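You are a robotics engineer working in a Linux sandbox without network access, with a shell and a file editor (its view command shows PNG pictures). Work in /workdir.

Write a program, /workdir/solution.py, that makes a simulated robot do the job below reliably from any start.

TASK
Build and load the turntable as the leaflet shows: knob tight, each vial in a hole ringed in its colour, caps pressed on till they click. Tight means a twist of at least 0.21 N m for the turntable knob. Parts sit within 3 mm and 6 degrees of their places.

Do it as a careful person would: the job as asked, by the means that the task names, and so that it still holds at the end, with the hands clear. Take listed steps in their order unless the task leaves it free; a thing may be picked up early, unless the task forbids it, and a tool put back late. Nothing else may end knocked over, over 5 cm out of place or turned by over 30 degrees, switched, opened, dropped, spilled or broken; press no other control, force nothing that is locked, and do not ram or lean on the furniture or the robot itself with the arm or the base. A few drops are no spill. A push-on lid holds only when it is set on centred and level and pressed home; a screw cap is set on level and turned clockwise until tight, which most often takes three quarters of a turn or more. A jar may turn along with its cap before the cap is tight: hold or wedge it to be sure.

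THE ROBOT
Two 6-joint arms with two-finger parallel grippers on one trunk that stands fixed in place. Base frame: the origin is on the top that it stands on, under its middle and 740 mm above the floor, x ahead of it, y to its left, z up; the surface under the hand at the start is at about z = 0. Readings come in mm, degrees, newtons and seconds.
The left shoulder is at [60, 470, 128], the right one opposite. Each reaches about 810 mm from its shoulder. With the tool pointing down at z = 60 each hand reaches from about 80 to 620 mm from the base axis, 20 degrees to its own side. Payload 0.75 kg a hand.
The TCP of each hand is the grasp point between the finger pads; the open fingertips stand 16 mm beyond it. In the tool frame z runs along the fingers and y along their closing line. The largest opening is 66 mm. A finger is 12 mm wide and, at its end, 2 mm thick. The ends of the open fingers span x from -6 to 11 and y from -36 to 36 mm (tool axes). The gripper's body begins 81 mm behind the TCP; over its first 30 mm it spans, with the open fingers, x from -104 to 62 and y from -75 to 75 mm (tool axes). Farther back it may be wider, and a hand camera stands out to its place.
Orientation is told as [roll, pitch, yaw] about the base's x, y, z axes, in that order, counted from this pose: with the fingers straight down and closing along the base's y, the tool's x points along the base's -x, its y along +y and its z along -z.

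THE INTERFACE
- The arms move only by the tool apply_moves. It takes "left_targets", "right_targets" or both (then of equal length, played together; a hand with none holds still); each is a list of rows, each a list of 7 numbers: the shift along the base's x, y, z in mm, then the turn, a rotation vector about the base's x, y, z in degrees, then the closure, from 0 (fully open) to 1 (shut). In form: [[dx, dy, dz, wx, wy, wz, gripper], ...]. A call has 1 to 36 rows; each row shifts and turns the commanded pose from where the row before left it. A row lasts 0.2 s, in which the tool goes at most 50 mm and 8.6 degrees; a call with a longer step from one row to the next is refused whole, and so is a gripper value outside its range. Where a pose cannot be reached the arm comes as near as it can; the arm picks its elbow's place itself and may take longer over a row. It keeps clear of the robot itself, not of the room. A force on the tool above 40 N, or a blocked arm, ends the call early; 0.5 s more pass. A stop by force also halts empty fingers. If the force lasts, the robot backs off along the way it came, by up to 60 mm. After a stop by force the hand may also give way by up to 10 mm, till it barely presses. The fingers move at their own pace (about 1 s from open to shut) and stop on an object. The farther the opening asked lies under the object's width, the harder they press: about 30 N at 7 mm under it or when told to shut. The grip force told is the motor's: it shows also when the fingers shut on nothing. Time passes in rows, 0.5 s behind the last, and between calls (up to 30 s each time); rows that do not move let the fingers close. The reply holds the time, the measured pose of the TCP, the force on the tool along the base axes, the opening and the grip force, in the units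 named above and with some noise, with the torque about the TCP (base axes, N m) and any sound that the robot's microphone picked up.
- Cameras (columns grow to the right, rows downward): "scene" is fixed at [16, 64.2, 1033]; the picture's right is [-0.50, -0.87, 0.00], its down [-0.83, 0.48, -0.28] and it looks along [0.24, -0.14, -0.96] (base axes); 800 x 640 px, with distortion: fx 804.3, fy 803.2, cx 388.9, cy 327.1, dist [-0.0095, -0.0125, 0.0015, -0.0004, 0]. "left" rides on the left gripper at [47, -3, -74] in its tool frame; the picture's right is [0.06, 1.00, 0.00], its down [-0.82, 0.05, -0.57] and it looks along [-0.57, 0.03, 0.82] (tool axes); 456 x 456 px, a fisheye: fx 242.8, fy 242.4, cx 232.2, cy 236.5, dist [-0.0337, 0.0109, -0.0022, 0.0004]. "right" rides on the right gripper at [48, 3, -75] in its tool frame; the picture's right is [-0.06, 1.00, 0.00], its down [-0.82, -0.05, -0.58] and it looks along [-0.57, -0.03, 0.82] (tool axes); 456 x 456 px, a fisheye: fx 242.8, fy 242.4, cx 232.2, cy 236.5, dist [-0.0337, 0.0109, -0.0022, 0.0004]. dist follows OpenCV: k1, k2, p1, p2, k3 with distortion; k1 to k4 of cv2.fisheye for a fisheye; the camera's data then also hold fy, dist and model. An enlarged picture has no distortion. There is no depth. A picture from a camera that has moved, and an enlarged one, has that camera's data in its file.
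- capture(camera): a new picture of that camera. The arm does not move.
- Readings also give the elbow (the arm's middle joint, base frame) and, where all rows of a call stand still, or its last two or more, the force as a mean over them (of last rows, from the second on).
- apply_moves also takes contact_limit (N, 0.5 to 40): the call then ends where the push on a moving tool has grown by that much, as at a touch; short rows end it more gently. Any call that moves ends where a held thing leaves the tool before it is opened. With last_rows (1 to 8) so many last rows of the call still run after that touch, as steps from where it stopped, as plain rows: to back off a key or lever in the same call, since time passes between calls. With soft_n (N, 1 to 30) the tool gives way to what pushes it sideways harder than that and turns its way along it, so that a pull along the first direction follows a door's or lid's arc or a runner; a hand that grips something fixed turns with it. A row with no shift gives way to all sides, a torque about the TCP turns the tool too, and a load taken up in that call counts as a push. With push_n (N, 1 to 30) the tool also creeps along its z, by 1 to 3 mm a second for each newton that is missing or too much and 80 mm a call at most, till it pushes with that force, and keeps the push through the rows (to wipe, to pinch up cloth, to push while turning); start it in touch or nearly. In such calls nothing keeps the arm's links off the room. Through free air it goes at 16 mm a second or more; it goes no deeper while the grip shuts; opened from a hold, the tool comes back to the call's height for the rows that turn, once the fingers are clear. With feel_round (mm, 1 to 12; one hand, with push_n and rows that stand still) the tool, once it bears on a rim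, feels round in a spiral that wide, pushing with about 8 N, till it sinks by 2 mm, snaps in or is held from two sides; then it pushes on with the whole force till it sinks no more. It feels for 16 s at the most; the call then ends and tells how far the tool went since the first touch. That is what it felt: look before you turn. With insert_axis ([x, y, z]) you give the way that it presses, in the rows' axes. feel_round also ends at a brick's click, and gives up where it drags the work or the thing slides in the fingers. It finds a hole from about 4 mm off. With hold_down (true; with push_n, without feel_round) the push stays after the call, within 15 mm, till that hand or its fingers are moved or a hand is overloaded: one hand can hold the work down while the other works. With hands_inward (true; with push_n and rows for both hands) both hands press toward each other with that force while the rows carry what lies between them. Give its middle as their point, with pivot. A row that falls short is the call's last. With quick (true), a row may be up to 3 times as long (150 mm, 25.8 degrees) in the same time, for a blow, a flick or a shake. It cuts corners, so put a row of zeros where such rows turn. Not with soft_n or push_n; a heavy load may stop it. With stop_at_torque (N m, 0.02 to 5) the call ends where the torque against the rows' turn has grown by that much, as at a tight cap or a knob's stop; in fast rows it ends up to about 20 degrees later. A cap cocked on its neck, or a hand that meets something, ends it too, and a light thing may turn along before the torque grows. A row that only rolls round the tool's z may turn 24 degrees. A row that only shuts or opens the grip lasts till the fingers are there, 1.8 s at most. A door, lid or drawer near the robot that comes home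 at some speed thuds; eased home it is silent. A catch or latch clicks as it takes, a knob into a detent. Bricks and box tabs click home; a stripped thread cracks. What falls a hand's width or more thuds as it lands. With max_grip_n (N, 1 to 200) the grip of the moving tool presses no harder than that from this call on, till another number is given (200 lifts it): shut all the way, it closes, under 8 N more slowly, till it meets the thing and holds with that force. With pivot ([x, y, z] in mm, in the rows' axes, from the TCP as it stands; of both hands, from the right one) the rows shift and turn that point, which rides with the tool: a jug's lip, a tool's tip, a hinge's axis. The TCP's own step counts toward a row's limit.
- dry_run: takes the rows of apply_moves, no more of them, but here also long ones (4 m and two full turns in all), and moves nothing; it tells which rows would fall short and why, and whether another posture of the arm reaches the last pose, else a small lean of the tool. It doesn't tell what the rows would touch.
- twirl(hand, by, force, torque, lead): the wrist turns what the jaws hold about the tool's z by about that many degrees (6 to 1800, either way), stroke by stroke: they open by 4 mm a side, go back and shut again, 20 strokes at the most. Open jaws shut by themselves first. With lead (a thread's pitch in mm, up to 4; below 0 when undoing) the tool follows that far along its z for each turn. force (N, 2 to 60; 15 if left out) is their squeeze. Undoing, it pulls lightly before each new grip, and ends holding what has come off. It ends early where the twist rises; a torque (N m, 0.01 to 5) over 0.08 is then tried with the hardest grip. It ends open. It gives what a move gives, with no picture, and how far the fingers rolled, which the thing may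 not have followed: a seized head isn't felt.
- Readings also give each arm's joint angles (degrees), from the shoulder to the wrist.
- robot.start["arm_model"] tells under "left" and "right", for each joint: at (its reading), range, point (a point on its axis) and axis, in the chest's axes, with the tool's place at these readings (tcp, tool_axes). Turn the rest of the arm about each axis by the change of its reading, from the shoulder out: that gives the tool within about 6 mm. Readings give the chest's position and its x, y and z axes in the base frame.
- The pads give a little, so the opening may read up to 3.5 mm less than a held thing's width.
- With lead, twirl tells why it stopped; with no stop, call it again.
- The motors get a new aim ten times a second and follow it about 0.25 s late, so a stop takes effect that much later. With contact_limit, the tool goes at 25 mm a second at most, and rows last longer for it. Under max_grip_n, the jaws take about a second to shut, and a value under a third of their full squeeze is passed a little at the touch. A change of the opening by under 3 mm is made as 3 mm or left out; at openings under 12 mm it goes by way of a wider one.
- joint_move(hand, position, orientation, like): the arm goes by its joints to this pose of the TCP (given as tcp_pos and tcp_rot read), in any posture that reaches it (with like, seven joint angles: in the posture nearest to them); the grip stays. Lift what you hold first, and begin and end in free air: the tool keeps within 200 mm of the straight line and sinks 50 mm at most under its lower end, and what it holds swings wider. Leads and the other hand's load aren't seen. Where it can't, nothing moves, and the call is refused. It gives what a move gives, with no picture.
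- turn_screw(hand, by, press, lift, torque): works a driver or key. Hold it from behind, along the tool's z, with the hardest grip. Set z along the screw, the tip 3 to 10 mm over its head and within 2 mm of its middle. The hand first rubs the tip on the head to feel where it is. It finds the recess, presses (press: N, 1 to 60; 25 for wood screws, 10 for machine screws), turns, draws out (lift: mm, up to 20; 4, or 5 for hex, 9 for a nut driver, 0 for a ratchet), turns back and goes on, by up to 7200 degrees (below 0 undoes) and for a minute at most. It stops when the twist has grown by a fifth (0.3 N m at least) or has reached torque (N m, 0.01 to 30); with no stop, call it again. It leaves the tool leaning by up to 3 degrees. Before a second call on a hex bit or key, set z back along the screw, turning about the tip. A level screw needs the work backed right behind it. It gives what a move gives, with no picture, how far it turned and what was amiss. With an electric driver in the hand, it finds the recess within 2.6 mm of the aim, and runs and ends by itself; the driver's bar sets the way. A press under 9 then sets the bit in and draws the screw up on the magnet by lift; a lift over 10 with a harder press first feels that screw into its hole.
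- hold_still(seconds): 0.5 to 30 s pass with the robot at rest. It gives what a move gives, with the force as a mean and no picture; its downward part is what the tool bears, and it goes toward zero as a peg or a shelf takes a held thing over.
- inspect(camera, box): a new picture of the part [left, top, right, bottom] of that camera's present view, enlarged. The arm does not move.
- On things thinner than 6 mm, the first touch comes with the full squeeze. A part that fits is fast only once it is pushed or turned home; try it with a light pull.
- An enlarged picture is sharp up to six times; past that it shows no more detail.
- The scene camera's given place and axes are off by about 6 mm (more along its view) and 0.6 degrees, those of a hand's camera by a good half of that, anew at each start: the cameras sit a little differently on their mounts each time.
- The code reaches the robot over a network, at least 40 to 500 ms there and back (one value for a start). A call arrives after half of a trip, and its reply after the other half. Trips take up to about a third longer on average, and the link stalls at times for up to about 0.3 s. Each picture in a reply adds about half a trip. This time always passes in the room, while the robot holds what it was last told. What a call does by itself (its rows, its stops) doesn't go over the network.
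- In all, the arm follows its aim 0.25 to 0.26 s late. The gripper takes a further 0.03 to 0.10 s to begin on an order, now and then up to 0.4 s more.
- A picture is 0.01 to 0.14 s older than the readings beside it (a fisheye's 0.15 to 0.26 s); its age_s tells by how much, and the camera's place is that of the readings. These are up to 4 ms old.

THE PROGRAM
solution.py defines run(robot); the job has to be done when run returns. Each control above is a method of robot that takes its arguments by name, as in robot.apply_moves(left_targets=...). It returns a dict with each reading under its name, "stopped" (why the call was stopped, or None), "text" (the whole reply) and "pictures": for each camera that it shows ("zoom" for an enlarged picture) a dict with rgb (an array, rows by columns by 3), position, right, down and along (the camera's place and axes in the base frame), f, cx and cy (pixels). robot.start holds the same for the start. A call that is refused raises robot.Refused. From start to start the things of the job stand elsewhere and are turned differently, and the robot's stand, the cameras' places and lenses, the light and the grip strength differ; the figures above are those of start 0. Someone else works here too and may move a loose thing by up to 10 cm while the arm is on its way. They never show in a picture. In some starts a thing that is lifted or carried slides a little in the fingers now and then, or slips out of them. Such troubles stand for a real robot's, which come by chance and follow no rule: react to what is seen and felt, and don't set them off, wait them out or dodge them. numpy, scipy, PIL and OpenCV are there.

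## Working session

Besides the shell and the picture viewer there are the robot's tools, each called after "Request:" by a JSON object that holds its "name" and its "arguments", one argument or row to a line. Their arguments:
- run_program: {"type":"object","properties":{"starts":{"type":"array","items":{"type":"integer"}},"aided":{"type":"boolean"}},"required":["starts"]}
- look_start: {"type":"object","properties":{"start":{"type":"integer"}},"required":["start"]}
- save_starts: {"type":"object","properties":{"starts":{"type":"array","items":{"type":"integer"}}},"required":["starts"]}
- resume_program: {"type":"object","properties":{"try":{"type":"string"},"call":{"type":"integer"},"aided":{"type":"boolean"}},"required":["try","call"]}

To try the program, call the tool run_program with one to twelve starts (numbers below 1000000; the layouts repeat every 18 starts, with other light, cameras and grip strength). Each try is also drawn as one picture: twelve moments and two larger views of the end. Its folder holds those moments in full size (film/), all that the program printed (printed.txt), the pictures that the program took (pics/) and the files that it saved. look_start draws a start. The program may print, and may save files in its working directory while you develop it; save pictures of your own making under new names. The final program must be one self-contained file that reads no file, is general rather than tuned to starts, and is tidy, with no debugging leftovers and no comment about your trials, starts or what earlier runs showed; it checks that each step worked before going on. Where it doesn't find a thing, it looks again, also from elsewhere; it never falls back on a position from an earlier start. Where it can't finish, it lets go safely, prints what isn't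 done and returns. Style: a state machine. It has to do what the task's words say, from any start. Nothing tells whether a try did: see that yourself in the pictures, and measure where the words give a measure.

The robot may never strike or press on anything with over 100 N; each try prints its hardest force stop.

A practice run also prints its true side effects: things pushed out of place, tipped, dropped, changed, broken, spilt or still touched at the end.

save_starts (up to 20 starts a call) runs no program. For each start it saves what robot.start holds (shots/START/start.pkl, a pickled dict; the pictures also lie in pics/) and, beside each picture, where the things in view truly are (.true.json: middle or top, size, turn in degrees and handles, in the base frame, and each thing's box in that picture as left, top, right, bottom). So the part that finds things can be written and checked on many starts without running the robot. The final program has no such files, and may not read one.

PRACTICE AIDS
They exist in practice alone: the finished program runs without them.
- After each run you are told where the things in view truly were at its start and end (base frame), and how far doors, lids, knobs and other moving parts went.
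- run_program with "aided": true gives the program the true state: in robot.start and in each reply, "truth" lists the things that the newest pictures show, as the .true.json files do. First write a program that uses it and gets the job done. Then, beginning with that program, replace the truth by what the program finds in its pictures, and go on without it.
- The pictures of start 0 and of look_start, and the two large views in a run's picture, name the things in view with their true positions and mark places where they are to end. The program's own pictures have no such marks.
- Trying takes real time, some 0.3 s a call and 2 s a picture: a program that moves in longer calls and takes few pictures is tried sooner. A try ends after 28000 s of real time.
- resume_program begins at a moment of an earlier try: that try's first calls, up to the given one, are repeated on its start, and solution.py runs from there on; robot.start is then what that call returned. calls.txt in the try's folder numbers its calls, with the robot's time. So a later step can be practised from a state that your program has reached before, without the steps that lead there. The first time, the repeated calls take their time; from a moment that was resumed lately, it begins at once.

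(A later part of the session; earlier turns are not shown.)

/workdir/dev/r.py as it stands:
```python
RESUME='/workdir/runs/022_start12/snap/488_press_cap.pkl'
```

```bash
cd /workdir; cat src/f_plan.py src/g_survey.py
```

```text
# ---------------------------------------------------------------- planning

LEANS = np.radians([0, 10, 19, 27, 34, 40, -10, -19])
GRIP_HEIGHT = dict(spacer=10.0, knob=11.0, cap=9.0, plate=12.0, **dict.fromkeys(VIALS, 29.0))
HOVER = 45.0                            # the hand looks at a part from this far above its grasp
LEAVE = 38.0                            # and must be able to rise this far from where it puts one


def tool_axes(yaw, lean):
    return rot_z(yaw) @ rot([0, -lean, 0]) @ DOWN


def grasp(kind, lean):
    """The tool's pose in the frame of the part that it holds."""
    axes = tool_axes(0, lean)
    return Pose(UP * GRIP_HEIGHT[kind] - axes @ [0 if kind == 'knob' else 2.5, 0, 10], axes)


def open_gap(kind):
    return 2 * RADIUS[kind] + 16


def release_gap(kind):
    return 2 * RADIUS[kind] + 8


def stance_cost(world, arm, tool, gap, posts, rise):
    """How awkward a tool pose is, with the way up from it; infinite where it will not do."""
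    if not (arm.reaches(tool) and arm.reaches(tool.raised(rise))):
        return np.inf
    room = world.clearance([tool.raised(h) for h in np.linspace(0, rise, 4)], hand_balls(gap), posts).min()
    if room < 1:
        return np.inf
    q = arm.joints(tool)
    return (max(0, 14 - room) / 4) ** 2 + (q[5] / 2) ** 2 + q[3] ** 2 + (max(0, 35 - q[2] / DEG) / 15) ** 2


@dataclass
class Plan:
    """One hand's way to take a part."""
    cost: float
    arm: Arm
    hand: Pose          # the tool in the part's frame


def spins(world, arm, goal, hand, gap, posts, rise):
    """The cost of a grasp at a pose, for each of 24 turns about the upright."""
    return np.array([stance_cost(world, arm, goal @ Pose(R=rot_z(yaw)) @ hand, gap, posts, rise) for yaw in around(24)])


def plans(world, arms, part, goal, slot=None):
    """The ways to bring a part to a goal with one grasp, the best first."""
    kind, found = part.kind, []
    posts_here, posts_there = world.posts(part), world.posts(slot or part)
    for arm, lean in itertools.product(arms, [0] if slot and kind == 'knob' else LEANS):
        if max(norm((pose.p - arm.chain.shoulder)[:2]) for pose in (part.pose, goal)) > 600 + 200 * abs(lean):
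            continue
        hand = grasp(kind, lean)
        take = spins(world, arm, part.pose, hand, open_gap(kind), posts_here, HOVER)
        if np.isfinite(take.min()):
            put = spins(world, arm, goal, hand, release_gap(kind), posts_there, LEAVE)
            costs = take + (put if slot and kind == 'plate' else put.min()) + (lean / (20 * DEG)) ** 2
            found.append(Plan(costs.min(), arm, Pose(R=rot_z(around(24)[costs.argmin()])) @ hand))
    return sorted((plan for plan in found if np.isfinite(plan.cost)), key=lambda plan: plan.cost)


def within_reach(arm, tool):
    """The pose itself, or the first one toward the shoulder that the arm reaches."""
    inward = -polar(8, arm.heading(tool.p))
    for _ in range(30):
        if arm.reaches(tool, 0):
            break
        tool = tool.shifted(inward)
    return tool


def route(world, arm, target, balls):
    """The lowest clear way to a tool pose, as a list of joint angles."""
    start, posts = arm.tool, world.posts()
    ends = world.clearance([start, target], balls, posts)
    best = (-np.inf, None)
    for detour, level in itertools.product((0, 150), (0, 100, 135, 175, 230, 300)):
        corners = [within_reach(arm, tool.raised(max(0, level - tool.p[2]))) for tool in (start, target)]
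        middle = [arm.joints(tool) for tool in corners]
        if detour:
            half = arm.pose(np.mean(middle, 0))
            middle.insert(1, arm.joints(half.shifted(-polar(detour, arm.heading(half.p)))))
        path = (arm.line(corners[0])[:-1] + middle + arm.line(target, corners[1])) if level or detour else middle[1:]
        tools = [arm.pose(q) for a, b in zip([arm.q] + path, path)
                 for q in np.linspace(a, b, 2 + int(norm(b - a) / (3 * DEG)))[1:]]
        away = np.array([[norm(tool.p - end.p) for end in (start, target)] for tool in tools])
        needed = np.minimum(22, (ends - 2 + .12 * away).min(1))
        lowest = np.array([(tool(balls[:, :3])[:, 2] - balls[:, 3]).min() for tool in tools])
        spare = min((world.clearance(tools, balls, posts) - needed).min(), (lowest - np.minimum(25, .2 * away.min(1))).min())
        if spare >= 0:
            return path
        best = max(best, (spare, path), key=lambda entry: entry[0])
    return best[1]


def viewpoint(world, arm, point, distance, balls, roll=0.0, lean=0.0, aside=(38.0, 0.0)):
    """A tool pose that shows a point above the fingers, as near the wished roll and lean as can be."""
    posts, options = world.posts(), []
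    for turn, tip, further in itertools.product(np.radians(np.arange(-150, 151, 15)), LEANS, (0, 40)):
        cost = ((turn - roll) / (45 * DEG)) ** 2 + ((tip - lean) / (15 * DEG)) ** 2 + further / 30
        options.append((cost, turn, tip, further))
    for _, turn, tip, further in sorted(options):
        axes = tool_axes(arm.heading(point) + turn, tip)
        tool = Pose(point - axes @ [*aside, distance + further], axes)
        if arm.reaches(tool) and world.clearance([tool], balls, posts)[0] > 28:
            return tool
    return None


# ---------------------------------------------------------------- the robot in its room

class Trouble(Exception):
    """A step did not work out."""


class Cell:
    """The two arms and what they know of the table: moving about, and looking for things."""

    def __init__(self, robot):
        self.robot = robot
        self.arms = [Arm(robot, 'left'), Arm(robot, 'right')]
        self.world = World([arm.chain.shoulder for arm in self.arms])
        self.calibration = Calibration(self.arms)
        self.parked = set()
        self.held = self.active = None

    def balls(self, arm):
        balls = hand_balls(max(arm.gap, FULL_GAP * (1 - arm.closure)))
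        if self.held and self.held.arm is arm:
            load = part_balls(self.held.kind)
            balls = np.vstack([balls, np.c_[self.held.pose(load[:, :3]), load[:, 3]]])
        return balls

    def park(self, arm):
        if arm not in self.parked:
            heading = -np.sign(arm.chain.shoulder[1]) * 5 * DEG
            spot = Pose(flat(arm.chain.shoulder, 250) + polar(190, heading), tool_axes(heading, 0))
            arm.follow(route(self.world, arm, spot, self.balls(arm)), rest=0)
            self.parked.add(arm)

    def travel(self, arm, tool):
        for other in self.arms:
            if other is not arm:
                self.park(other)
        self.parked.discard(arm)
        self.active = arm
        if not arm.follow(route(self.world, arm, tool, self.balls(arm)), rest=5):
            raise Trouble(f'the {arm.side} arm was stopped on its way')

    def nearest(self, point):
        return min(self.arms, key=lambda arm: norm((point - arm.chain.shoulder)[:2]))

    def look_at(self, arm, point, distance, **wishes):
        """A view of a point, or None where the arm cannot get one."""
        tool = viewpoint(self.world, arm, point, distance, self.balls(arm), **wishes)
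        if tool is None:
            return None
        self.travel(arm, tool)
        return arm.look()

    def scene(self):
        for arm in self.arms:
            self.park(arm)
        return View(self.robot.capture(camera='scene')['pictures']['scene'])

    def spot_discs(self, view, middle, half, slack):
        """Look for the base and the loose plate in a view: the fits, by name."""
        world, fits = self.world, {}
        base = search_base(view, middle, half, slack)
        if base and abs(base.pose.p[2]) < 40:
            fits['base'], world.base = base, base.pose.levelled(0)
        plate = search_plate(view, middle, half, slack, colours=world.colours)
        if plate and abs(plate[0].pose.p[2]) < 40:
            fits['plate'], world.colours = plate
            world.parts = [p for p in world.parts if p.kind != 'plate'] + [Part('plate', plate[0].pose.levelled(0))]
        return fits

    def disc(self, name):
        """The pose of the base or of the loose plate, or None."""
        return self.world.base if name == 'base' else next((p.pose for p in self.world.of_kind('plate')), None)

    def scout(self, name):
        """Look down on the table from high up, here and there, until a disc shows."""
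        for x, roll in ((280, 0), (200, 50), (330, -50)):
            for y in (220, -100, 60, 360, -300):
                if self.disc(name) is not None:
                    return
                point = np.array([x, y, 0.0])
                view = self.look_at(self.nearest(point), point, 240, roll=roll * DEG)
                if view is not None:
                    self.spot_discs(view, point, 260, 5)

    def sight(self, arm, name, roll, lean, distance):
        """Take one calibration view of a disc."""
        point = flat(self.disc(name).p, BASE_TOP if name == 'base' else PLATE_THICK)
        view = self.look_at(arm, point, distance, roll=roll * DEG, lean=lean * DEG)
        if view is None:
            return
        for name, fit in self.spot_discs(view, point, 220, 5).items():
            if fit.count > (125 if name == 'base' else 200):
                self.calibration.add(arm, view, name, fit)
        if self.calibration.sightings:
            self.calibration.update()

    def sight_leaflet(self):
        """Measure the leaflet's lower corners, since parts may stand close to it."""
        world, middles = self.world, []
        for side in (-1, 1):
            half = Pose([0, side * LEAFLET_HALF, 0])
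            corner = world.leaflet @ half
            point = corner([20, -side * 30, 35])
            view = self.look_at(self.nearest(point), point, 150)
            fit = view and fit_shape(view, corner_shape(side), corner, [15, 20, .5, .01, 1.5, 2], 20)
            dbg('corner', fit and (corner.inv(fit.pose.p), fit.share, fit.count))
            if fit and fit.share > .8 and fit.count > 30:
                middles.append(fit.pose.levelled(0) @ half.inv)
        if middles and norm(middles[0].p - middles[-1].p) < 20:
            world.leaflet = Pose(np.mean([m.p for m in middles], 0), rot_z(np.mean([m.yaw for m in middles])))
            world.leaflet_doubt = 5.0 if len(middles) == 2 else 9.0

    def note(self, view):
        """Enter all the loose things that a view shows."""
        for kind in MARKS:
            for pose, likeness in search_parts(view, kind):
                if not (self.world.off_limits(pose.p, view.camera.p) or self.world.on_disc(pose.p)):
                    self.world.note(kind, pose, likeness)
        self.world.wood |= {(12 * round(x / 12), 12 * round(y / 12)) for x, y, _ in search_wood(view)}

    def sweep(self, points, roll=0.0, distance=175.0, enough=lambda: False):
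        """Look over the table, until each of the points has been in plain view or enough is found."""
        world = self.world
        points = np.array([p for p in points if not world.off_limits(p) and not world.on_disc(p)
                           and all(norm(p[:2] - post[:2]) > post[2] for post in world.fixed)])
        while len(points) and not enough():
            arm = min(self.arms, key=lambda a: (a in self.parked, a.side))
            mine = points[[self.nearest(p + [0, -60, 0]) is arm for p in points]]
            if not len(mine):
                arm, mine = self.nearest(points[0] + [0, -60, 0]), points
            first = mine[norm(mine - arm.tool.p).argmin()]
            middle = mine[norm(mine - first) < 130].mean(0)
            view = self.look_at(arm, middle, distance, roll=roll)
            done = norm(points - first) < 1
            if view is not None:
                self.note(view)
                margin = np.vstack([polar(22, around(6), 0), UP * 45])
                done |= [view.shows(p + margin).all() and norm(p - view.camera.p) < 340
                         and not world.off_limits(p, view.camera.p) for p in points]
            points = points[~done]
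```

```bash
cd /workdir; cat src/h_skills.py
```

```text
# ---------------------------------------------------------------- taking and putting

# Height above the table at which the foot of a part first meets what guides it.
ENTRY = dict(spacer=PIN_TOP, plate=SPINDLE_TOP, knob=SPINDLE_TOP, cap=BASE_TOP + 45,
             **dict.fromkeys(VIALS, PLATE_SEAT + PLATE_THICK))
ABOVE_ALL = 90.0                        # a part carried this high passes over the loaded turntable
TOUCH = 11.0                            # N; a push that has grown by this much is a contact


@dataclass
class Held:
    arm: Arm
    kind: str
    pose: Pose          # of the part, in the tool frame
    spin: float = 0.0   # how it is to stand turned in its place

    @property
    def place(self):
        return self.arm.tool @ self.pose


class Hands(Cell):
    """What the hands do with the parts."""

    watcher = None      # the arm that last had a view of the whole turntable

    def shape(self, kind):
        return plate_shape(self.world.colours) if kind == 'plate' else SHAPES[kind]

    def locate(self, arm, part):
        """The exact pose of a loose part near where it was last seen, or None."""
        view = arm.look()
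        self.note(view)
        if part.kind == 'plate':
            fit = fit_shape(view, self.shape('plate'), part.pose, [9, 9, 1.5, .5, .5, 3], 5)
            dbg('locate plate', fit.pose.p - part.pose.p, fit.share, fit.count)
            return fit.pose if fit.share > .7 else None
        poses = [pose for pose, _ in search_parts(view, part.kind) if norm(pose.p - part.pose.p) < 16]
        if not poses:
            return None
        close = arm.zoom(view, poses[0]([0, 0, HEIGHT[part.kind] / 2]), 70)
        fit = fit_shape(close, SHAPES[part.kind], poses[0], [3, 3, .8, .3, .3, .01], 1.5)
        dbg('locate', part.kind, fit.pose.p - poses[0].p, fit.share, fit.count)
        return Pose(fit.pose.p) if fit.share > .4 else None

    def approach(self, arm, tool):
        """Move gently along a line.  A stop may come from the joints' friction; only one that repeats is a touch."""
        for _ in range(4):
            before = arm.tool.p
            if arm.follow(arm.line(tool), stride=6, rest=5, contact_limit=TOUCH):
                return True
            dbg('touch', arm.tool.p - tool.p, arm.force)
            if norm(arm.tool.p - before) < 1 and norm(arm.tool.p - tool.p) > 3:
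                break
        return norm(arm.tool.p - tool.p) < 3

    def settle(self, arm, tool, tolerance):
        """Bring the finger pads to a tool pose; False if something is in the way."""
        for attempt in range(6):
            if not self.approach(arm, tool):
                return False
            error = arm.tool([0, 0, 10]) - tool([0, 0, 10])
            dbg('settle', error)
            if norm(error * [1, 1, .6]) < tolerance + .15 * attempt:
                break
        return True

    def holds(self, arm, kind):
        return -5 < arm.gap - 2 * RADIUS[kind] < 2.5

    def take(self, plan, part):
        arm, kind = plan.arm, part.kind
        arm.closure = 0.0
        self.travel(arm, (part.pose @ plan.hand).raised(HOVER))
        pose = self.locate(arm, part)
        if pose is None:
            self.world.lose(part)
            raise Trouble(f'the {kind} is not where it was')
        part.pose = pose.levelled(0)
        tool = pose @ plan.hand
        if np.isinf(stance_cost(self.world, arm, tool, open_gap(kind), self.world.posts(part), HOVER - 15)):
            raise Trouble(f'no room for the hand at the {kind}')
        arm.closure = 1 - open_gap(kind) / FULL_GAP
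        arm.follow([arm.joints(tool.raised(HOVER - 12))])
        if not (self.approach(arm, tool.raised(5)) and self.settle(arm, tool, 1.1)):
            raise Trouble(f'the hand did not get down to the {kind}')
        arm.grip(0)
        dbg('gripped', arm.gap, arm.squeeze)
        if not self.holds(arm, kind):
            raise Trouble(f'the fingers missed the {kind}')
        hold = arm.tool.inv @ pose
        hold = Pose(hold.p, swing(hold.R[:, 2], hold.R[:, 2] * [1, 0, 1] / norm(hold.R[::2, 2])) @ hold.R)
        hold.p[1] -= hold([0, 0, GRIP_HEIGHT[kind]])[1]
        self.held = Held(arm, kind, hold)
        self.world.parts.remove(part)
        arm.follow(arm.line(arm.tool.raised(HOVER)), stride=20, rest=4)
        self.check_hold()

    def check_hold(self):
        if not self.holds(self.held.arm, self.held.kind):
            raise Trouble(f'the {self.held.kind} slipped out of the fingers')

    def measure_hold(self, wide):
        """Bring the held part's pose in the hand up to date, as it may have slid."""
        held, arm = self.held, self.held.arm
        guess = held.place
        view = wide if held.kind == 'plate' else arm.zoom(wide, guess([0, 0, HEIGHT[held.kind] / 2]), 60)
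        across = arm.tool.R[:, 1]
        axes = np.c_[np.cross(across, guess.R[:, 2]), across, guess.R[:, 2]]
        fit = fit_shape(view, self.shape(held.kind), guess, [2, .7, 2, 1, 5, 2 if held.kind == 'plate' else .01], 2.5, axes)
        dbg('hold', (fit.pose.p - guess.p) @ axes, rot_vector(fit.pose.R @ guess.R.T) @ axes / DEG, fit.share, fit.count)
        if fit.share > .5:
            held.pose = arm.tool.inv @ fit.pose

    def mask(self, view):
        """Hide the parts that stand in the way of the turntable's edges."""
        for slot in self.world.slots:
            if slot.filled and slot.kind != 'plate' and not (slot.kind == 'spacer' and self.world.has('plate')):
                view.hide(body(slot.kind, self.world.seat(slot), low=20 if slot.kind in VIALS else 0), 3)
        if self.held and self.held.kind != 'plate':
            view.hide(body(self.held.kind, self.held.place), 4)

    def track(self, view, reach):
        """Bring the turntable's pose up to date, from the base's rim or the mounted plate; False if it is not there."""
        world, view = self.world, view.copy()
        self.mask(view)
        lift = Pose(UP * PLATE_SEAT * world.has('plate'))
        shape = plate_shape(world.colours, blanks=False) if world.has('plate') else base_shape
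        guess = world.base if reach < 3 else world.base.levelled(0)
        fit = fit_shape(view, shape, guess @ lift, [6, 6, 1.2, .35, .35, 3], reach)
        dbg('turntable', (fit.pose @ lift.inv).p - world.base.p, rot_vector(fit.pose.R @ world.base.R.T) / DEG, fit.share, fit.count)
        if fit.share < .6 or fit.count < 50:
            return False
        world.base = fit.pose @ lift.inv
        return True

    def overview(self, arm, axes):
        """Look at the whole turntable, with the hand turned about as it will be for the work; find it anew if need be."""
        world = self.world
        lean = np.arcsin(axes[:, 2] @ np.cross(axes[:, 1], UP))
        roll = wrap(np.arctan2(-axes[0, 1], axes[1, 1]) - arm.heading(world.base.p))
        top = PLATE_SEAT if world.has('plate') else BASE_TOP
        for distance, turn in ((125, 0), (125, 0), (220, 0), (125, 1), (260, -1), (125, -1)):
            view = self.look_at(arm, flat(world.base.p, top), distance, roll=roll + turn, lean=lean)
            if view is None:
                continue
            if distance < 200 and self.track(view, 5):
                self.watcher = arm
                return
            if world.has('plate'):
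                fit, _ = search_plate(view, world.base.p, 160, 1, PLATE_SEAT, world.colours) or (None, None)
            else:
                fit = search_base(view, world.base.p, 160, 1)
            dbg('search turntable', fit and fit.pose.p)
            if fit:
                world.base = fit.pose.levelled(0)
        raise Trouble('the turntable is not to be seen')

    def base_is_under(self, view):
        """Whether the dark base shows through the holes of the held plate where it should, and only there."""
        place = self.held.place
        points = place(np.vstack([hole_place(index) + polar(r, around(12)) for index in range(8) for r in (3, 7)]))
        pixels = view.pixel(points[view.shows(points)])
        radius = norm((view.ground(pixels, BASE_TOP) - self.world.base.p)[:, :2])
        dark = view.sample(pixels).max(1) < .55 * view.level
        inside, outside = dark[(radius > 45) & (radius < 76)], dark[radius > 95]
        dbg('under', inside.sum(), len(inside), outside.sum(), len(outside))
        return (~inside).sum() <= .3 * len(inside) and outside.sum() <= .3 * len(outside)

    def align(self, arm, goal):
        """Stand so that the shoulder alone brings the held part's foot down through the goal: the angles there."""
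        hold = self.held.pose
        ideal = arm.joints(goal @ hold.inv)
        sink = np.eye(6)[1] / -arm.chain.jacobian(ideal, goal.p)[2, 1]
        for attempt in range(10):
            q, height = arm.q, self.held.place.p[2] - goal.p[2]
            for _ in range(2):
                q = q + sink * ((arm.pose(q) @ hold).p[2] - goal.p[2])
            landing = arm.pose(q) @ hold
            miss, turn = (goal.p - landing.p)[:2], norm(rot_vector(goal.R @ landing.R.T))
            dbg('align', miss, turn / DEG, height)
            if norm(miss) < .4 + .06 * attempt and turn < 1.3 * DEG and height < 7:
                break
            if turn > 1.3 * DEG or norm(miss) > 3 or height < 1:
                target = ideal - 8 * sink
            else:
                target = arm.q + sink * (height - 4.5) * (height >= 7)
                wrist = arm.chain.jacobian(q, landing.p)[:2, 3:5]
                step = np.linalg.solve(wrist, miss)
                target[3:5] += np.where(norm(wrist.T) * np.abs(step) > .22, step, 0)
            arm.follow([target], rest=5)
        return q + 3 * sink

    def best_spin(self, goal, slot=None):
        """The goal, turned about the upright as suits the hand that holds the part; None if no turn does."""
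        held = self.held
        costs = spins(self.world, held.arm, goal, held.pose.inv, release_gap(held.kind), self.world.posts(slot), LEAVE)
        if slot and slot.kind == 'plate':
            costs[1:] = np.inf
        return around(24)[costs.argmin()] if np.isfinite(costs.min()) else None

    def entry(self, slot):
        """The pose in which the held part begins to be guided into its place."""
        return (self.world.seat(slot) @ Pose(R=rot_z(self.held.spin))).raised(ENTRY[slot.kind] - slot.place[2])

    def carry(self, pose):
        """Carry the held part to a pose: the view from there."""
        arm = self.held.arm
        self.travel(arm, within_reach(arm, pose @ self.held.pose.inv))
        self.check_hold()
        return arm.look()

    def bring(self, slot):
        """Carry the held part to above all that stands on the turntable, and see that this is still there."""
        held = self.held
        for _ in range(3):
            held.spin = self.best_spin(self.world.seat(slot), slot)
            if held.spin is None:
                break
            view = self.carry(self.entry(slot).raised(ABOVE_ALL - ENTRY[slot.kind]))
            if self.base_is_under(view) if slot.kind == 'plate' else self.track(view, 5):
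                return
            if slot.kind == 'plate':
                raise Trouble('the base is not under the plate')
            self.overview(held.arm, held.arm.tool.R)
        raise Trouble(f'the hand cannot bring the {slot.name} to its place')

    def offer(self, slot):
        """Hold the part just over its place, and measure both."""
        view = self.carry(self.entry(slot).raised(15))
        self.measure_hold(view)
        if slot.kind != 'plate' and not any(self.track(view, reach) for reach in (2, 6)):
            self.bring(slot)
            self.carry(self.entry(slot).raised(15))

    def foot(self, slot):
        """Where the held part stands, counted from its place."""
        return self.world.seat(slot).inv(self.held.place.p)

    def set_down(self, slot, push):
        """Lower the held part into its place until it bears on something: where its foot is then."""
        arm = self.held.arm
        arm.follow([self.align(arm, self.entry(slot))], stride=3, contact_limit=TOUCH + 3)
        dbg('entry', self.foot(slot), arm.stopped, arm.force)
        self.check_hold()
        return self.bear(slot, push, 1.6 + (ENTRY[slot.kind] - slot.place[2]) / 15)

    def bear(self, slot, push, seconds, **options):
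        arm = self.held.arm
        arm.press(push, arm.rest(round(5 * seconds)), **options)
        dbg('bear', push, self.foot(slot), arm.stopped, arm.force, arm.heard)
        self.check_hold()
        return self.foot(slot)

    def stand(self, spot):
        """Stand the held part on the table."""
        held, arm = self.held, self.held.arm
        view = self.carry(spot.raised(30))
        self.measure_hold(view)
        self.approach(arm, spot.raised(4) @ held.pose.inv)
        arm.press(4, arm.rest(8))
        self.check_hold()
        place = held.place
        dbg('stood', place.p - spot.p, place.tilt / DEG)
        if place.p[2] > 5:
            raise Trouble(f'something is in the way of the {held.kind}')
        self.let_go(arm, held.kind)
        self.world.parts.append(Part(held.kind, place.levelled(0)))

    def rise(self, arm, height=HOVER):
        arm.follow(arm.line(within_reach(arm, arm.tool.raised(height))), stride=15, rest=4)

    def let_go(self, arm, kind, height=HOVER):
        arm.grip(release_gap(kind))
        self.held = None
        self.rise(arm, height)

    def seen_in_place(self, arm, slot):
        """The pose of the cap or the knob at its place, a little too high though it may be; None if it is not there."""
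        wide = arm.look()
        self.track(wide, 2.9)
        above, spread = (4, [.3, .3, 5]) if slot.kind == 'knob' else (1, [1.5, 1.5, 1.5])
        guess = self.world.seat(slot).raised(above)
        close = arm.zoom(wide, guess([0, 0, 10]), 60)
        fit = fit_shape(close, SHAPES[slot.kind], guess, spread + [.3, .3, .01], 3.5)
        dbg('in place', self.world.seat(slot).inv(fit.pose.p), fit.share, fit.count)
        return fit.pose if fit.share > .5 else None
```

```bash
cd /workdir; cat src/i_job.py; cat dev/harness.py dev/build.py dev/res.sh dev/ed.py
```

```text
# ---------------------------------------------------------------- the job, state by state

# Views that calibrate an arm: the hand's roll and lean in degrees, and its distance from the disc.
CALIBRATION_VIEWS = ((0, 0, 150), (70, 0, 130), (-70, 15, 130), (20, -19, 140), (-20, 27, 130),
                     (110, 10, 170), (-40, 0, 170), (40, 27, 170))
# Sweeps over the table for a part that is missing: the hand's roll in degrees, and its distance.
SEARCHES = ((60, 150), (-70, 150), (140, 130))
STROKE = 138 * DEG                      # the wrist turns the knob from minus this angle to plus
TIGHT = .26                             # N m as read: the 0.21 asked for, and the wrist's own friction


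class Job(Hands):
    """Each state does one step and returns the next state; None ends the job."""

    def __init__(self, robot):
        super().__init__(robot)
        self.slot = self.part = self.plan = self.spot = None
        self.searches = self.troubles = 0

    def find_discs(self):
        world, view = self.world, self.scene()
        self.spot_discs(view, [300, 50], 300, 1)
        self.scout('base')
        if world.base is None:
            return self.finish
        world.leaflet = search_leaflet(view, world.base.p)
        if world.leaflet is None:
            view = self.look_at(self.nearest(world.base.p), world.base.p, 240)
            world.leaflet = (view and search_leaflet(view, world.base.p)) or Pose(world.base.p + [DISC_R + 30, 0, 0])
        self.scout('plate')
        return self.calibrate if world.colours else self.finish

    def calibrate(self):
        world, calibration, rough = self.world, self.calibration, self.world.base.p
        for arm in self.arms[::-1]:
            near, far = sorted(('base', 'plate'), key=lambda name: norm(self.disc(name).p - arm.chain.shoulder))
            for view in CALIBRATION_VIEWS:
                if calibration.count(arm) < 5:
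                    self.sight(arm, near, *view)
            if near == 'plate':
                self.sight(arm, far, 0, 27, 130)
        world.base = calibration.discs.get('base', world.base)
        if norm(world.base.p - rough) < 30:
            world.leaflet = world.leaflet.shifted(world.base.p - rough)
        plate, = world.of_kind('plate')
        plate.pose = calibration.discs.get('plate', plate.pose)
        dbg('cal', calibration.cost, [(calibration.count(a), np.degrees(a.offsets)) for a in self.arms])
        return self.survey

    def survey(self):
        self.sight_leaflet()
        self.sweep(TABLE)
        self.world.lay_out()
        dbg('found', {k: len(self.world.of_kind(k)) for k in NEEDED})
        return self.choose

    def choose(self):
        """Pick the next place to fill, a part for it, and the way to take that."""
        world = self.world
        self.slot = slot = world.next_slot()
        if slot is None:
            return self.review
        if world.lacking() and self.searches <= len(SEARCHES):
            return self.search
        self.searches *= bool(world.lacking())
        seat, self.spot = world.seat(slot), None
        parts = sorted(world.of_kind(slot.kind),
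                       key=lambda part: norm(part.pose.p - seat.p) + 500 * (part.failures - part.likeness))
        for self.part in parts:
            ways = plans(world, self.arms, self.part, seat, slot)
            if ways:
                self.plan = ways[self.part.failures % len(ways)]
                dbg('==', slot.name, self.plan.arm.side, np.arccos(-self.plan.hand.R[2, 2]) / DEG, self.plan.cost, self.part.pose.p)
                return self.fetch
        return self.relay

    def search(self):
        """Look for missing parts: first round where one was last seen, then all over the table."""
        world = self.world
        dbg('search', self.searches, world.lacking(), world.last_seen)
        if 'plate' in world.lacking():
            self.scout('plate')
        if self.searches:
            roll, distance = SEARCHES[self.searches - 1]
            self.sweep(TABLE, roll * DEG, distance, lambda: not world.lacking())
        elif world.last_seen is not None:
            self.sweep(TABLE[norm(TABLE - world.last_seen) < 150], enough=lambda: not world.lacking())
        self.searches += 1
        return self.choose

    def relay(self):
        """No one grasp brings a part to its place: find a spot from which a second one does."""
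        world, slot = self.world, self.slot
        seat = world.seat(slot)
        for self.part in world.of_kind(slot.kind):
            for spot in world.free_spots(slot.kind, (self.part.pose.p + 2 * seat.p) / 3, self.part)[:60:3]:
                self.spot = spot @ Pose(R=self.part.pose.R)
                ways = plans(world, self.arms, self.part, self.spot)
                if ways and plans(world, self.arms, Part(slot.kind, self.spot), seat, slot):
                    self.plan = ways[0]
                    dbg('== relay', slot.name, self.plan.arm.side, self.plan.cost, self.part.pose.p, spot.p)
                    return self.fetch
        slot.failures += PATIENCE // 2
        raise Trouble(f'no part for the {slot.name} is to be had')

    def fetch(self):
        slot, arm = self.slot, self.plan.arm
        if self.spot is None and (slot.kind == 'plate' or slot.kind == 'spacer' and self.watcher is not arm):
            self.overview(arm, self.world.base.R @ self.plan.hand.R if slot.kind == 'plate' else arm.tool.R)
        self.part.failures += 1
        self.take(self.plan, self.part)
        return self.put_aside if self.spot else self.place

    def place(self):
        """Put the held part in its place; a cap only loosely, the knob only onto the end of the spindle."""
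        slot, arm = self.slot, self.held.arm
        self.bring(slot)
        for _ in range(4):
            self.offer(slot)
            foot = self.set_down(slot, 4 if slot.kind in ('knob', 'cap') else 7)
            if slot.kind == 'knob':
                if norm(foot[:2]) < 1:
                    return self.tighten
                continue
            deep_enough = 5.0 if slot.kind == 'cap' else 3.5
            if foot[2] > deep_enough:
                foot = self.bear(slot, 8, .8, feel_round=3)
            if foot[2] < deep_enough:
                if slot.kind == 'cap':
                    return self.press_cap
                self.let_go(arm, slot.kind)
                slot.filled = True
                return self.choose
        raise Trouble(f'the {slot.name} does not go in')

    def press_cap(self):
        """Press the cap with the shut fingertips, ever harder, until it is heard to take."""
        slot, arm = self.slot, self.plan.arm
        clicked = arm.clicked
        self.let_go(arm, 'cap', 22)
        for _ in range(3):
            cap = self.seen_in_place(arm, slot)
            if cap is None:
                raise Trouble('the cap is not on its vial')
            if clicked:
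                slot.filled = True
                return self.choose
            axes = arm.tool.R
            lowest = [2.75 - 5 * np.clip(axes[2, 0] / .15, -1, 1), 0, TIP]
            tool = Pose(flat(cap.p, CAP_SEAT + HEIGHT['cap'] + 6) - axes @ lowest, axes)
            arm.grip(0)
            self.settle(arm, tool, 1.3)
            for push, rows in ((4, 7), (18, 10), (24, 8), (30, 8)):
                arm.press(push, arm.rest(rows), touching=push > 4)
                dbg('press', push, self.world.seat(slot).inv(arm.tool(lowest)) - UP * HEIGHT['cap'], arm.force, arm.heard, arm.stopped)
                clicked = arm.clicked
                if clicked:
                    break
            arm.relax()
            self.rise(arm, 25)
            arm.grip(44)
        raise Trouble('the cap does not click')

    def tighten(self):
        """Screw the knob down, stroke by stroke, until it is seated and tight."""
        slot, arm = self.slot, self.plan.arm
        self.held, height = None, ENTRY['knob'] - slot.place[2]
        for _ in range(16):
            arm.relax(.6 * DEG)
            runs_free = arm.roll(STROKE, stop_at_torque=.15)
            dbg('stroke', arm.torque[2], arm.gap, self.world.seat(slot).inv(arm.tool.p), arm.stopped)
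            twist = self.twist(arm) if height < 3.5 and not runs_free else 0
            arm.relax()
            arm.grip(44)
            if arm.q[5] * arm.chain.clockwise > STROKE / 2:
                arm.roll(-STROKE)
            knob = self.seen_in_place(arm, slot)
            if knob is None:
                raise Trouble('the knob is not on the spindle')
            height = self.world.seat(slot).inv(knob.p)[2]
            if twist > TIGHT and height < 2:
                self.rise(arm)
                slot.filled = True
                return self.choose
            yaw = np.arctan2(-arm.tool.R[0, 1], arm.tool.R[1, 1])
            tool = Pose(self.world.seat(slot)([0, 0, max(height, 0) + 22]), tool_axes(yaw, 0))
            if norm((arm.tool.p - tool.p) * [1, 1, .4]) > 1.3:
                self.settle(arm, tool, 1.2)
            arm.grip(0)
        raise Trouble('the knob does not get tight')

    def twist(self, arm):
        """Turn the knob on slowly, pressing the turntable onto the table so that it stays: the highest twist."""
        highest = 0
        for _ in range(10):
            rows = arm.rest(2) + [[0.0, 0.0, 0.0, *map(float, arm.reading.R[:, 2] * .6), arm.closure]] * 5 + arm.rest(2)
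            arm.press(14, rows, touching=True)
            highest = max(highest, arm.torque[2])
            dbg('twist %.2f' % arm.torque[2], arm.stopped, arm.heard, self.world.seat(self.slot).inv(arm.tool.p), arm.gap)
            if highest > TIGHT + .08 or TIGHT < highest > arm.torque[2] + .06:
                break
        return highest

    def put_aside(self):
        """Stand the held part on a free spot of the table."""
        held = self.held
        spots = [self.spot] * bool(self.spot) + self.world.free_spots(held.kind, held.place.p)[:60:2]
        self.spot = None
        for spot in spots:
            spin = self.best_spin(spot)
            if spin is not None:
                self.stand(spot @ Pose(R=rot_z(spin)))
                return self.choose
        raise Trouble(f'there is no room to put the {held.kind} down')

    def recover(self):
        """After a trouble: get the hand clear, put down what it holds, and choose anew."""
        arm, held = self.active, self.held
        self.troubles += 1
        if self.slot:
            self.slot.failures += 1
        if held and not self.holds(arm, held.kind):
            self.world.last_seen, self.held, self.searches = flat(held.place.p), None, 0
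        if not self.held:
            arm.grip(min(FULL_GAP, arm.gap + 12))
        self.rise(arm)
        if self.troubles > 4 * PATIENCE:
            return self.finish
        if self.held:
            return self.put_aside
        return self.choose if self.world.slots else self.find_discs

    def review(self):
        return self.finish

    def finish(self):
        for arm in self.arms:
            self.park(arm)
        undone = [slot.name for slot in self.world.slots if not slot.filled] if self.world.slots else ['everything']
        print('Not done: ' + ', '.join(undone) if undone else 'The turntable is built and loaded.')

    def work(self, state):
        while state:
            dbg('state', state.__name__, self)
            try:
                state = state()
            except (Trouble, self.robot.Refused) as trouble:
                print(f'{state.__name__}: {trouble}')
                dbg('TROUBLE', trouble, self.active.stopped, self.active.heard)
                state = self.recover


def run(robot):
    job = Job(robot)
    job.work(job.find_discs)

# ---- development harness (not part of the final program)
import pickle as _pk, traceback as _tb, time as _tm, sys as _sys, types as _ty, os as _os, io as _io
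np.set_printoptions(precision=1,suppress=True,linewidth=220,floatmode='fixed')
_DBG=[]
class _P(_pk.Pickler):
    def persistent_id(s,o):
        if isinstance(o,_Proxy): return 'robot'
        if isinstance(o,type) and globals().get(o.__name__) is o and o.__module__==Pose.__module__: return o.__name__
class _U(_pk.Unpickler):
    def persistent_load(s,n): return s.robot if n=='robot' else globals()[n]
def dbg(*a):
    if a[0]=='state':
        if not _Proxy.echo:
            _os.makedirs('snap',exist_ok=True); _P(open('snap/%d_%s.pkl'%(len(_Proxy.log)+_Proxy.first,a[1]),'wb')).dump(a[2])
        a=a[:2]
        if a[1] in('fetch','place','choose'): return
    _DBG.append('[%d] '%(len(_Proxy.log)+_Proxy.first)+' '.join(str(round(x,2)) if isinstance(x,float) else str(x) for x in a).replace('the force on the tool changed by as much as was asked','TOUCH').replace("; the commanded pose now lies on the row's line, as far along as the tool got",'').replace('; the commanded pose is now the measured one','').replace(' (left hand)','').replace(' (right hand)',''))
    if _Proxy.echo: print(_DBG[-1])
def _strip(r):
    r=dict(r); r['pictures']={k:{a:b for a,b in p.items() if a!='rgb'} for k,p in r.get('pictures',{}).items()}; return r
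class _Proxy:
    log=[]; echo=False; first=0
    def __init__(s,r): s._r=r; s.start=r.start; s.Refused=r.Refused
    def __getattr__(s,n):
        f=getattr(s._r,n)
        def g(**k):
            try: r=f(**k)
            except s.Refused as e:
                s.log.append((n,k,'REFUSED '+str(e))); raise
            s.log.append((n,k,_strip(r))); return r
        return g
_run=run
def run(robot):
    p=_Proxy(robot); t=_tm.time()
    try:
        if globals().get('RESUME'):
            u=_U(open(RESUME,'rb')); u.robot=p; job=u.load(); n,name=_os.path.basename(RESUME)[:-4].split('_',1); _Proxy.first=int(n)
            globals().get('resumed',lambda job,name:job.work(getattr(job,name)))(job,name)
        else: _run(p)
    except Exception: print(_tb.format_exc()[-900:])
    finally:
        if not _Proxy.echo:
            _pk.dump((robot.start,p.log),open('calls.pkl','wb')); open('dbg.txt','w').write('\n'.join(_DBG)+'\n')
        print('calls',len(p.log),'real %d'%(_tm.time()-t))
import glob,sys
src=''.join(open(f).read().rstrip('\n')+'\n\n\n' for f in sorted(glob.glob('/workdir/src/[a-y]_*.py')))
if len(sys.argv)>1 and sys.argv[1]=='final':
    import re
    src=''.join(l for l in src.splitlines(True) if not l.lstrip().startswith('dbg('))
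    open('/workdir/solution.py','w').write(src.rstrip('\n')+'\n')
else:
    open('/workdir/solution.py','w').write(src+''.join(open(f).read() for f in sys.argv[1:])+open('/workdir/dev/harness.py').read())
#!/bin/bash
# res.sh RUN CALL [extra.py]
cd /workdir; echo "RESUME='$(ls /workdir/runs/$1/snap/$2_*.pkl | tail -1)'" > dev/r.py; cat dev/r.py; python3 dev/build.py dev/r.py $3
import os; os.chdir('/workdir')
def sub(f,a,b):
    f='src/'+[x for x in os.listdir('src') if x.startswith(f)][0] if '/' not in f else f
    s=open(f).read(); assert a in s,(f,a); open(f,'w').write(s.replace(a,b))
def between(f,a,b,new):
    f='src/'+[x for x in os.listdir('src') if x.startswith(f)][0] if '/' not in f else f
    s=open(f).read(); i=s.index(a); j=s.index(b,i) if b else len(s); open(f,'w').write(s[:i]+new+s[j:])
```

```bash
cd /workdir; cat dev/calls.py dev/pics.py; grep -n -A14 "== cap" runs/022_start12/dbg.txt | cut -c1-170 | head -150
```

```text
from replay import *
import re
np.set_printoptions(precision=1,suppress=True,linewidth=220)
f=Fake(rundir(sys.argv[1]))
def extra(t): return ' | '.join(l for l in t.split('\n') if not re.match(r'(t|(left|right)_[a-z_ ]+|chest \w+):',l) and 'joints allow' not in l)
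for i,(n,k,r) in enumerate(f.log,1):
    if isinstance(r,str): print(i,n,r[:200]); continue
    h='left' if 'left_targets' in k or k.get('hand')=='left' else 'right'
    inr=len(sys.argv)>3 and int(sys.argv[2])<=i<=int(sys.argv[3])
    if n in('capture','inspect'):
        if inr: print(i,n,os.path.basename(f.pic[i-1]))
        continue
    x=extra(r['text'])
    if inr or (len(sys.argv)==2 and x and 'changed by as much' not in x):
        rows=np.array(k.get(h+'_targets',[[0]*7])); print(i,n,h[0],len(rows),rows[:,:3].sum(0),{a:b for a,b in k.items() if 'targets' not in a and a!='hand'} or '',r.get('t'),r.get(h+'_tcp_pos'),'F',r.get(h+'_contact_force'),r.get(h+'_finger_gap'),x[:420])
# pics.py cols width RUN:call,call ... -> v/a.png
from replay import *
ims=[]
for a in sys.argv[3:]:
    r,c=a.split(':'); f=Fake(rundir(r))
    for n in map(int,c.split(',')):
        i=max(k for k in f.pic if k<n); im=cv2.imread(f.pic[i]); im=np.clip(im*(150/np.percentile(im,80)),0,255).astype(np.uint8); cv2.putText(im,'%s %d'%(r,i+1),(4,20),0,.7,(0,255,255),2); ims.append(im)
mont(ims,'../v/a.png',int(sys.argv[1]),int(sys.argv[2]))
223:[422] == cap in hole 1 right 19.0 1.3 [ 429.7 -144.1   -0.0]
224-[425] locate cap [-0.3  0.8 -0.4] 1.0 40
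225-[428] settle [-1.2  0.8 -1.0]
226-[429] settle [-0.2  0.6  1.0]
227-[430] gripped 19.3 33.0
228-[433] turntable [-0.7  0.2 -0.1] [ 0.0 -0.3  0.0] 0.9 82
229-[436] hold [ 0.6 -0.3  0.5] [ 0.1 -0.5 -0.0] 1.0 40
230-[436] turntable [-0.2 -0.5 -0.0] [ 0.0  0.1 -0.1] 0.84 82
231-[436] align [-1.5  0.4] 0.88 4.35
232-[437] align [ 1.2 -0.8] 1.13 2.66
233-[438] align [-0.3  2.1] 1.35 0.93
234-[439] align [-1.2 -1.2] 0.31 10.4
235-[440] align [0.9 0.4] 0.54 3.67
236-[441] align [-1.5 -0.2] 0.32 2.88
237-[442] align [2.0 1.0] 0.74 0.06
--
254:[464] == cap in hole 2 left 0.0 0.0 [172.6 -23.7  -0.0]
255-[468] locate cap [0.4 0.0 0.4] 1.0 40
256-[471] settle [ 1.3  0.3 -0.6]
257-[472] settle [ 0.2 -0.1  0.9]
258-[473] gripped 19.3 33.3
259-[476] turntable [-1.0  0.0 -0.8] [-0.1 -0.1  0.1] 1.0 74
260-[479] hold [0.0 0.1 0.6] [-0.2  0.2 -0.0] 1.0 40
261-[479] turntable [-0.2 -0.2  0.1] [0.0 0.1 0.0] 0.97 73
262-[479] align [ 2.1 -0.6] 1.83 14.33
263-[480] align [0.3 0.2] 0.4 7.65
264-[481] align [-0.5 -0.9] 0.54 6.03
265-[482] align [ 0.8 -0.2] 0.38 1.43
266-[483] align [-0.8  0.2] 0.48 1.27
267-[484] align [ 1.5 -0.5] 0.63 0.97
268-[485] align [-1.6  1.6] 0.47 11.97
--
305:[544] == cap in hole 2 left 19.0 10.64 [456.6  33.4   0.0]
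306-[546] TROUBLE the cap is not where it was  
307-[546] state recover
308-[548] state search
309-[548] search 0 ['cap'] [456.6  33.4   0.0]
310-[553] state search
311-[553] search 1 ['cap'] [456.6  33.4   0.0]
312-[596] state search
313-[596] search 2 ['cap'] [456.6  33.4   0.0]
314-[633] state search
315-[633] search 3 ['cap'] [456.6  33.4   0.0]
316:[678] == cap in hole 2 right 19.0 0.91 [ 111.9 -262.9   -0.0]
317-[682] locate cap [ 0.3  0.5 -0.3] 1.0 40
318-[685] settle [ 0.8 -0.8  0.3]
319-[686] settle [-0.1  0.2 -0.5]
320-[687] gripped 19.0 33.2
321-[690] turntable [ 1.3 -0.3  0.6] [ 0.0 -0.1 -0.1] 0.79 92
322-[693] hold [-0.2 -0.3  0.5] [ 0.1 -0.2  0.0] 1.0 40
323-[693] turntable [-0.3  0.0 -0.2] [-0.0 -0.0 -0.0] 0.85 92
324-[693] align [1.2 1.4] 1.12 14.0
325-[694] align [0.2 1.1] 1.15 3.98
326-[695] align [ 0.8 -0.6] 0.79 3.99
327-[696] align [ 0.7 -0.7] 0.78 3.89
328-[697] align [ 0.2 -0.4] 0.91 3.79
329-[698] entry [ 0.8  1.2 11.9]  [-0.7  1.5  7.1]
330-[699] bear 4 [ 0.8  1.2 11.9]  [-1.4 -0.7  5.0] 
--
368:[739] == cap in hole 2 left 0.0 0.0 [256.2 131.3   0.0]
369-[743] locate cap [ 0.4 -0.1  0.1] 1.0 40
370-[746] settle [-0.7 -0.7 -0.2]
371-[747] gripped 19.0 33.1
372-[750] turntable [-1.1  0.4 -0.5] [0.0 0.2 0.1] 0.93 71
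373-[753] hold [0.2 0.2 0.4] [-0.1 -0.1 -0.0] 1.0 40
374-[753] turntable [ 0.0  0.1 -0.1] [0.0 0.1 0.0] 0.94 68
375-[753] align [ 0.8 -1.1] 1.78 14.3
376-[754] align [-0.1  0.6] 0.46 8.08
377-[755] align [ 1.0 -0.5] 0.46 4.12
378-[756] align [ 0.7 -0.3] 0.39 4.12
379-[757] align [-0.4  1.9] 0.64 4.16
380-[758] align [1.1 0.8] 0.42 4.3
381-[759] align [0.8 0.5] 0.62 4.27
382-[760] align [0.2 0.3] 0.72 4.06
--
419:[799] == cap in hole 2 left 0.0 0.22 [404.2 128.7   0.0]
420-[802] locate cap [0.3 0.2 0.0] 1.0 40
421-[805] settle [0.6 0.6 0.4]
422-[806] gripped 18.5 33.4
423-[809] turntable [ 0.1 -0.1  0.2] [ 0.0 -0.2  0.0] 0.99 71
424-[812] hold [-0.4  0.2  0.2] [-0.2  0.1 -0.0] 1.0 40
425-[812] turntable [0.0 0.2 0.1] [-0.0  0.0  0.0] 0.92 73
426-[812] align [-1.6 -3.3] 2.08 14.97
427-[813] align [0.7 0.6] 0.21 6.5
428-[814] align [0.8 0.6] 0.27 6.8
429-[815] align [0.6 0.7] 0.3 7.09
430-[816] align [-0.8 -0.8] 0.53 4.16
431-[817] align [-0.6 -0.2] 0.26 3.99
432-[818] entry [ 0.4 -0.9 12.3]  [-1.2  1.0  9.8]
433-[819] bear 4 [-0.0 -0.7 12.3]  [-0.8  3.0  5.9] 
--
471:[859] == cap in hole 2 left 10.0 0.3 [404.1 127.7   0.0]
472-[862] locate cap [0.4 0.3 0.0] 1.0 40
473-[865] settle [-0.2  0.3 -0.8]
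474-[866] gripped 19.3 32.9
475-[869] turntable [ 0.1 -0.0 -0.2] [ 0.0 -0.0  0.0] 0.97 74
476-[872] hold [-0.7  0.2  0.2] [-0.1  0.5 -0.0] 1.0 40
477-[872] turntable [ 0.2 -0.2  0.3] [-0.0  0.0 -0.0] 0.96 82
478-[872] align [ 1.5 -1.9] 2.24 10.22
479-[873] align [-0.7 -0.4] 0.11 6.8
480-[874] align [-0.2  0.1] 0.48 7.12
481-[875] align [0.0 0.3] 0.51 5.14
482-[876] entry [-0.3 -0.5 12.6]  [-0.2  0.6 12.4]
483-[877] bear 4 [-0.4  0.2 12.6]  [-0.2 -1.5  7.6] 
484-[878] bear 8 [ 0.3  0.7 11.3]  [-3.3  4.2  5.0] 
485-[881] hold [0.1 0.0 1.4] [-0.1  0.5 -0.0] 1.0 40
--
514:[910] == cap in hole 2 left 0.0 0.19 [403.7 129.3   0.0]
515-[913] locate cap [ 0.4  0.2 -0.1] 1.0 40
516-[916] settle [-0.5  0.4 -0.2]
517-[917] gripped 19.3 33.3
518-[920] turntable [ 0.5  0.1 -0.1] [ 0.0 -0.1  0.0] 1.0 71
519-[923] hold [0.1 0.2 0.3] [-0.1 -0.2 -0.0] 1.0 40
520-[923] turntable [-0.3  0.1 -0.1] [-0.0  0.0 -0.0] 0.97 70
521-[923] align [-0.1 -1.9] 1.72 17.53
522-[924] align [0.3 0.2] 0.18 7.79
523-[925] align [-0.4 -0.4] 0.26 4.59
524-[926] align [-0.3 -0.3] 0.27 4.49
525-[927] entry [ 0.2 -0.9 12.7]  [-1.5  2.8  8.8]
526-[928] bear 4 [ 0.0 -0.7 12.8]  [-1.3  3.0  5.5] 
527-[929] bear 8 [ 0.9 -3.1 11.5]  [-6.2  6.1  8.9] 
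528-[932] hold [-0.2  0.0  0.9] [ 0.1  1.4 -0.0] 1.0 40
--
562:[966] == cap in hole 2 left 10.0 0.3 [403.4 128.6   0.0]
563-[969] locate cap [0.4 0.3 0.0] 1.0 40
564-[972] settle [ 0.3 -0.2  0.4]
565-[973] gripped 19.3 33.2
566-[976] turntable [ 0.0 -0.2  0.0] [ 0.1 -0.1 -0.0] 0.96 79
567-[979] hold [-0.5  0.2  0.2] [-0.1  0.7 -0.0] 0.95 40
568-[979] turntable [ 0.0 -0.0 -0.1] [-0.0  0.0 -0.0] 0.99 81
569-[979] align [-0.0 -1.5] 2.37 13.2
570-[980] align [ 1.3 -0.1] 0.41 6.71
571-[981] align [-0.1 -1.1] 0.22 7.65
572-[982] align [0.1 0.7] 0.48 4.48
573-[983] align [-0.1  0.6] 0.37 4.37
574-[984] entry [-0.6 -0.6 12.5]  [-2.0  2.9 10.7]
575-[985] bear 4 [-0.5 -0.5 12.5]  [-1.3  1.1  5.8] 
576-[986] bear 8 [-0.9  0.8 11.2]  [ 4.1 -4.4 11.4] 
--
610:[1022] == cap in hole 2 left 0.0 0.28 [404.2 128.5   0.0]
611-[1025] locate cap [0.2 0.3 0.1] 1.0 40
612-[1028] settle [-0.0 -0.1  0.8]
613-[1029] gripped 19.3 33.2
614-[1032] turntable [ 0.1  0.1 -0.1] [-0.1 -0.1  0.0] 0.96 70
615-[1035] hold [0.4 0.2 0.1] [-0.1  0.2  0.0] 1.0 40
616-[1035] turntable [-0.1 -0.4 -0.1] [-0.0  0.1 -0.0] 0.99 71
617-[1035] align [-0.0 -1.5] 2.28 15.51
618-[1036] align [0.7 0.0] 0.37 6.73
619-[1037] align [ 0.8 -0.1] 0.36 7.03
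620-[1038] align [-0.2  0.5] 0.81 4.48
```

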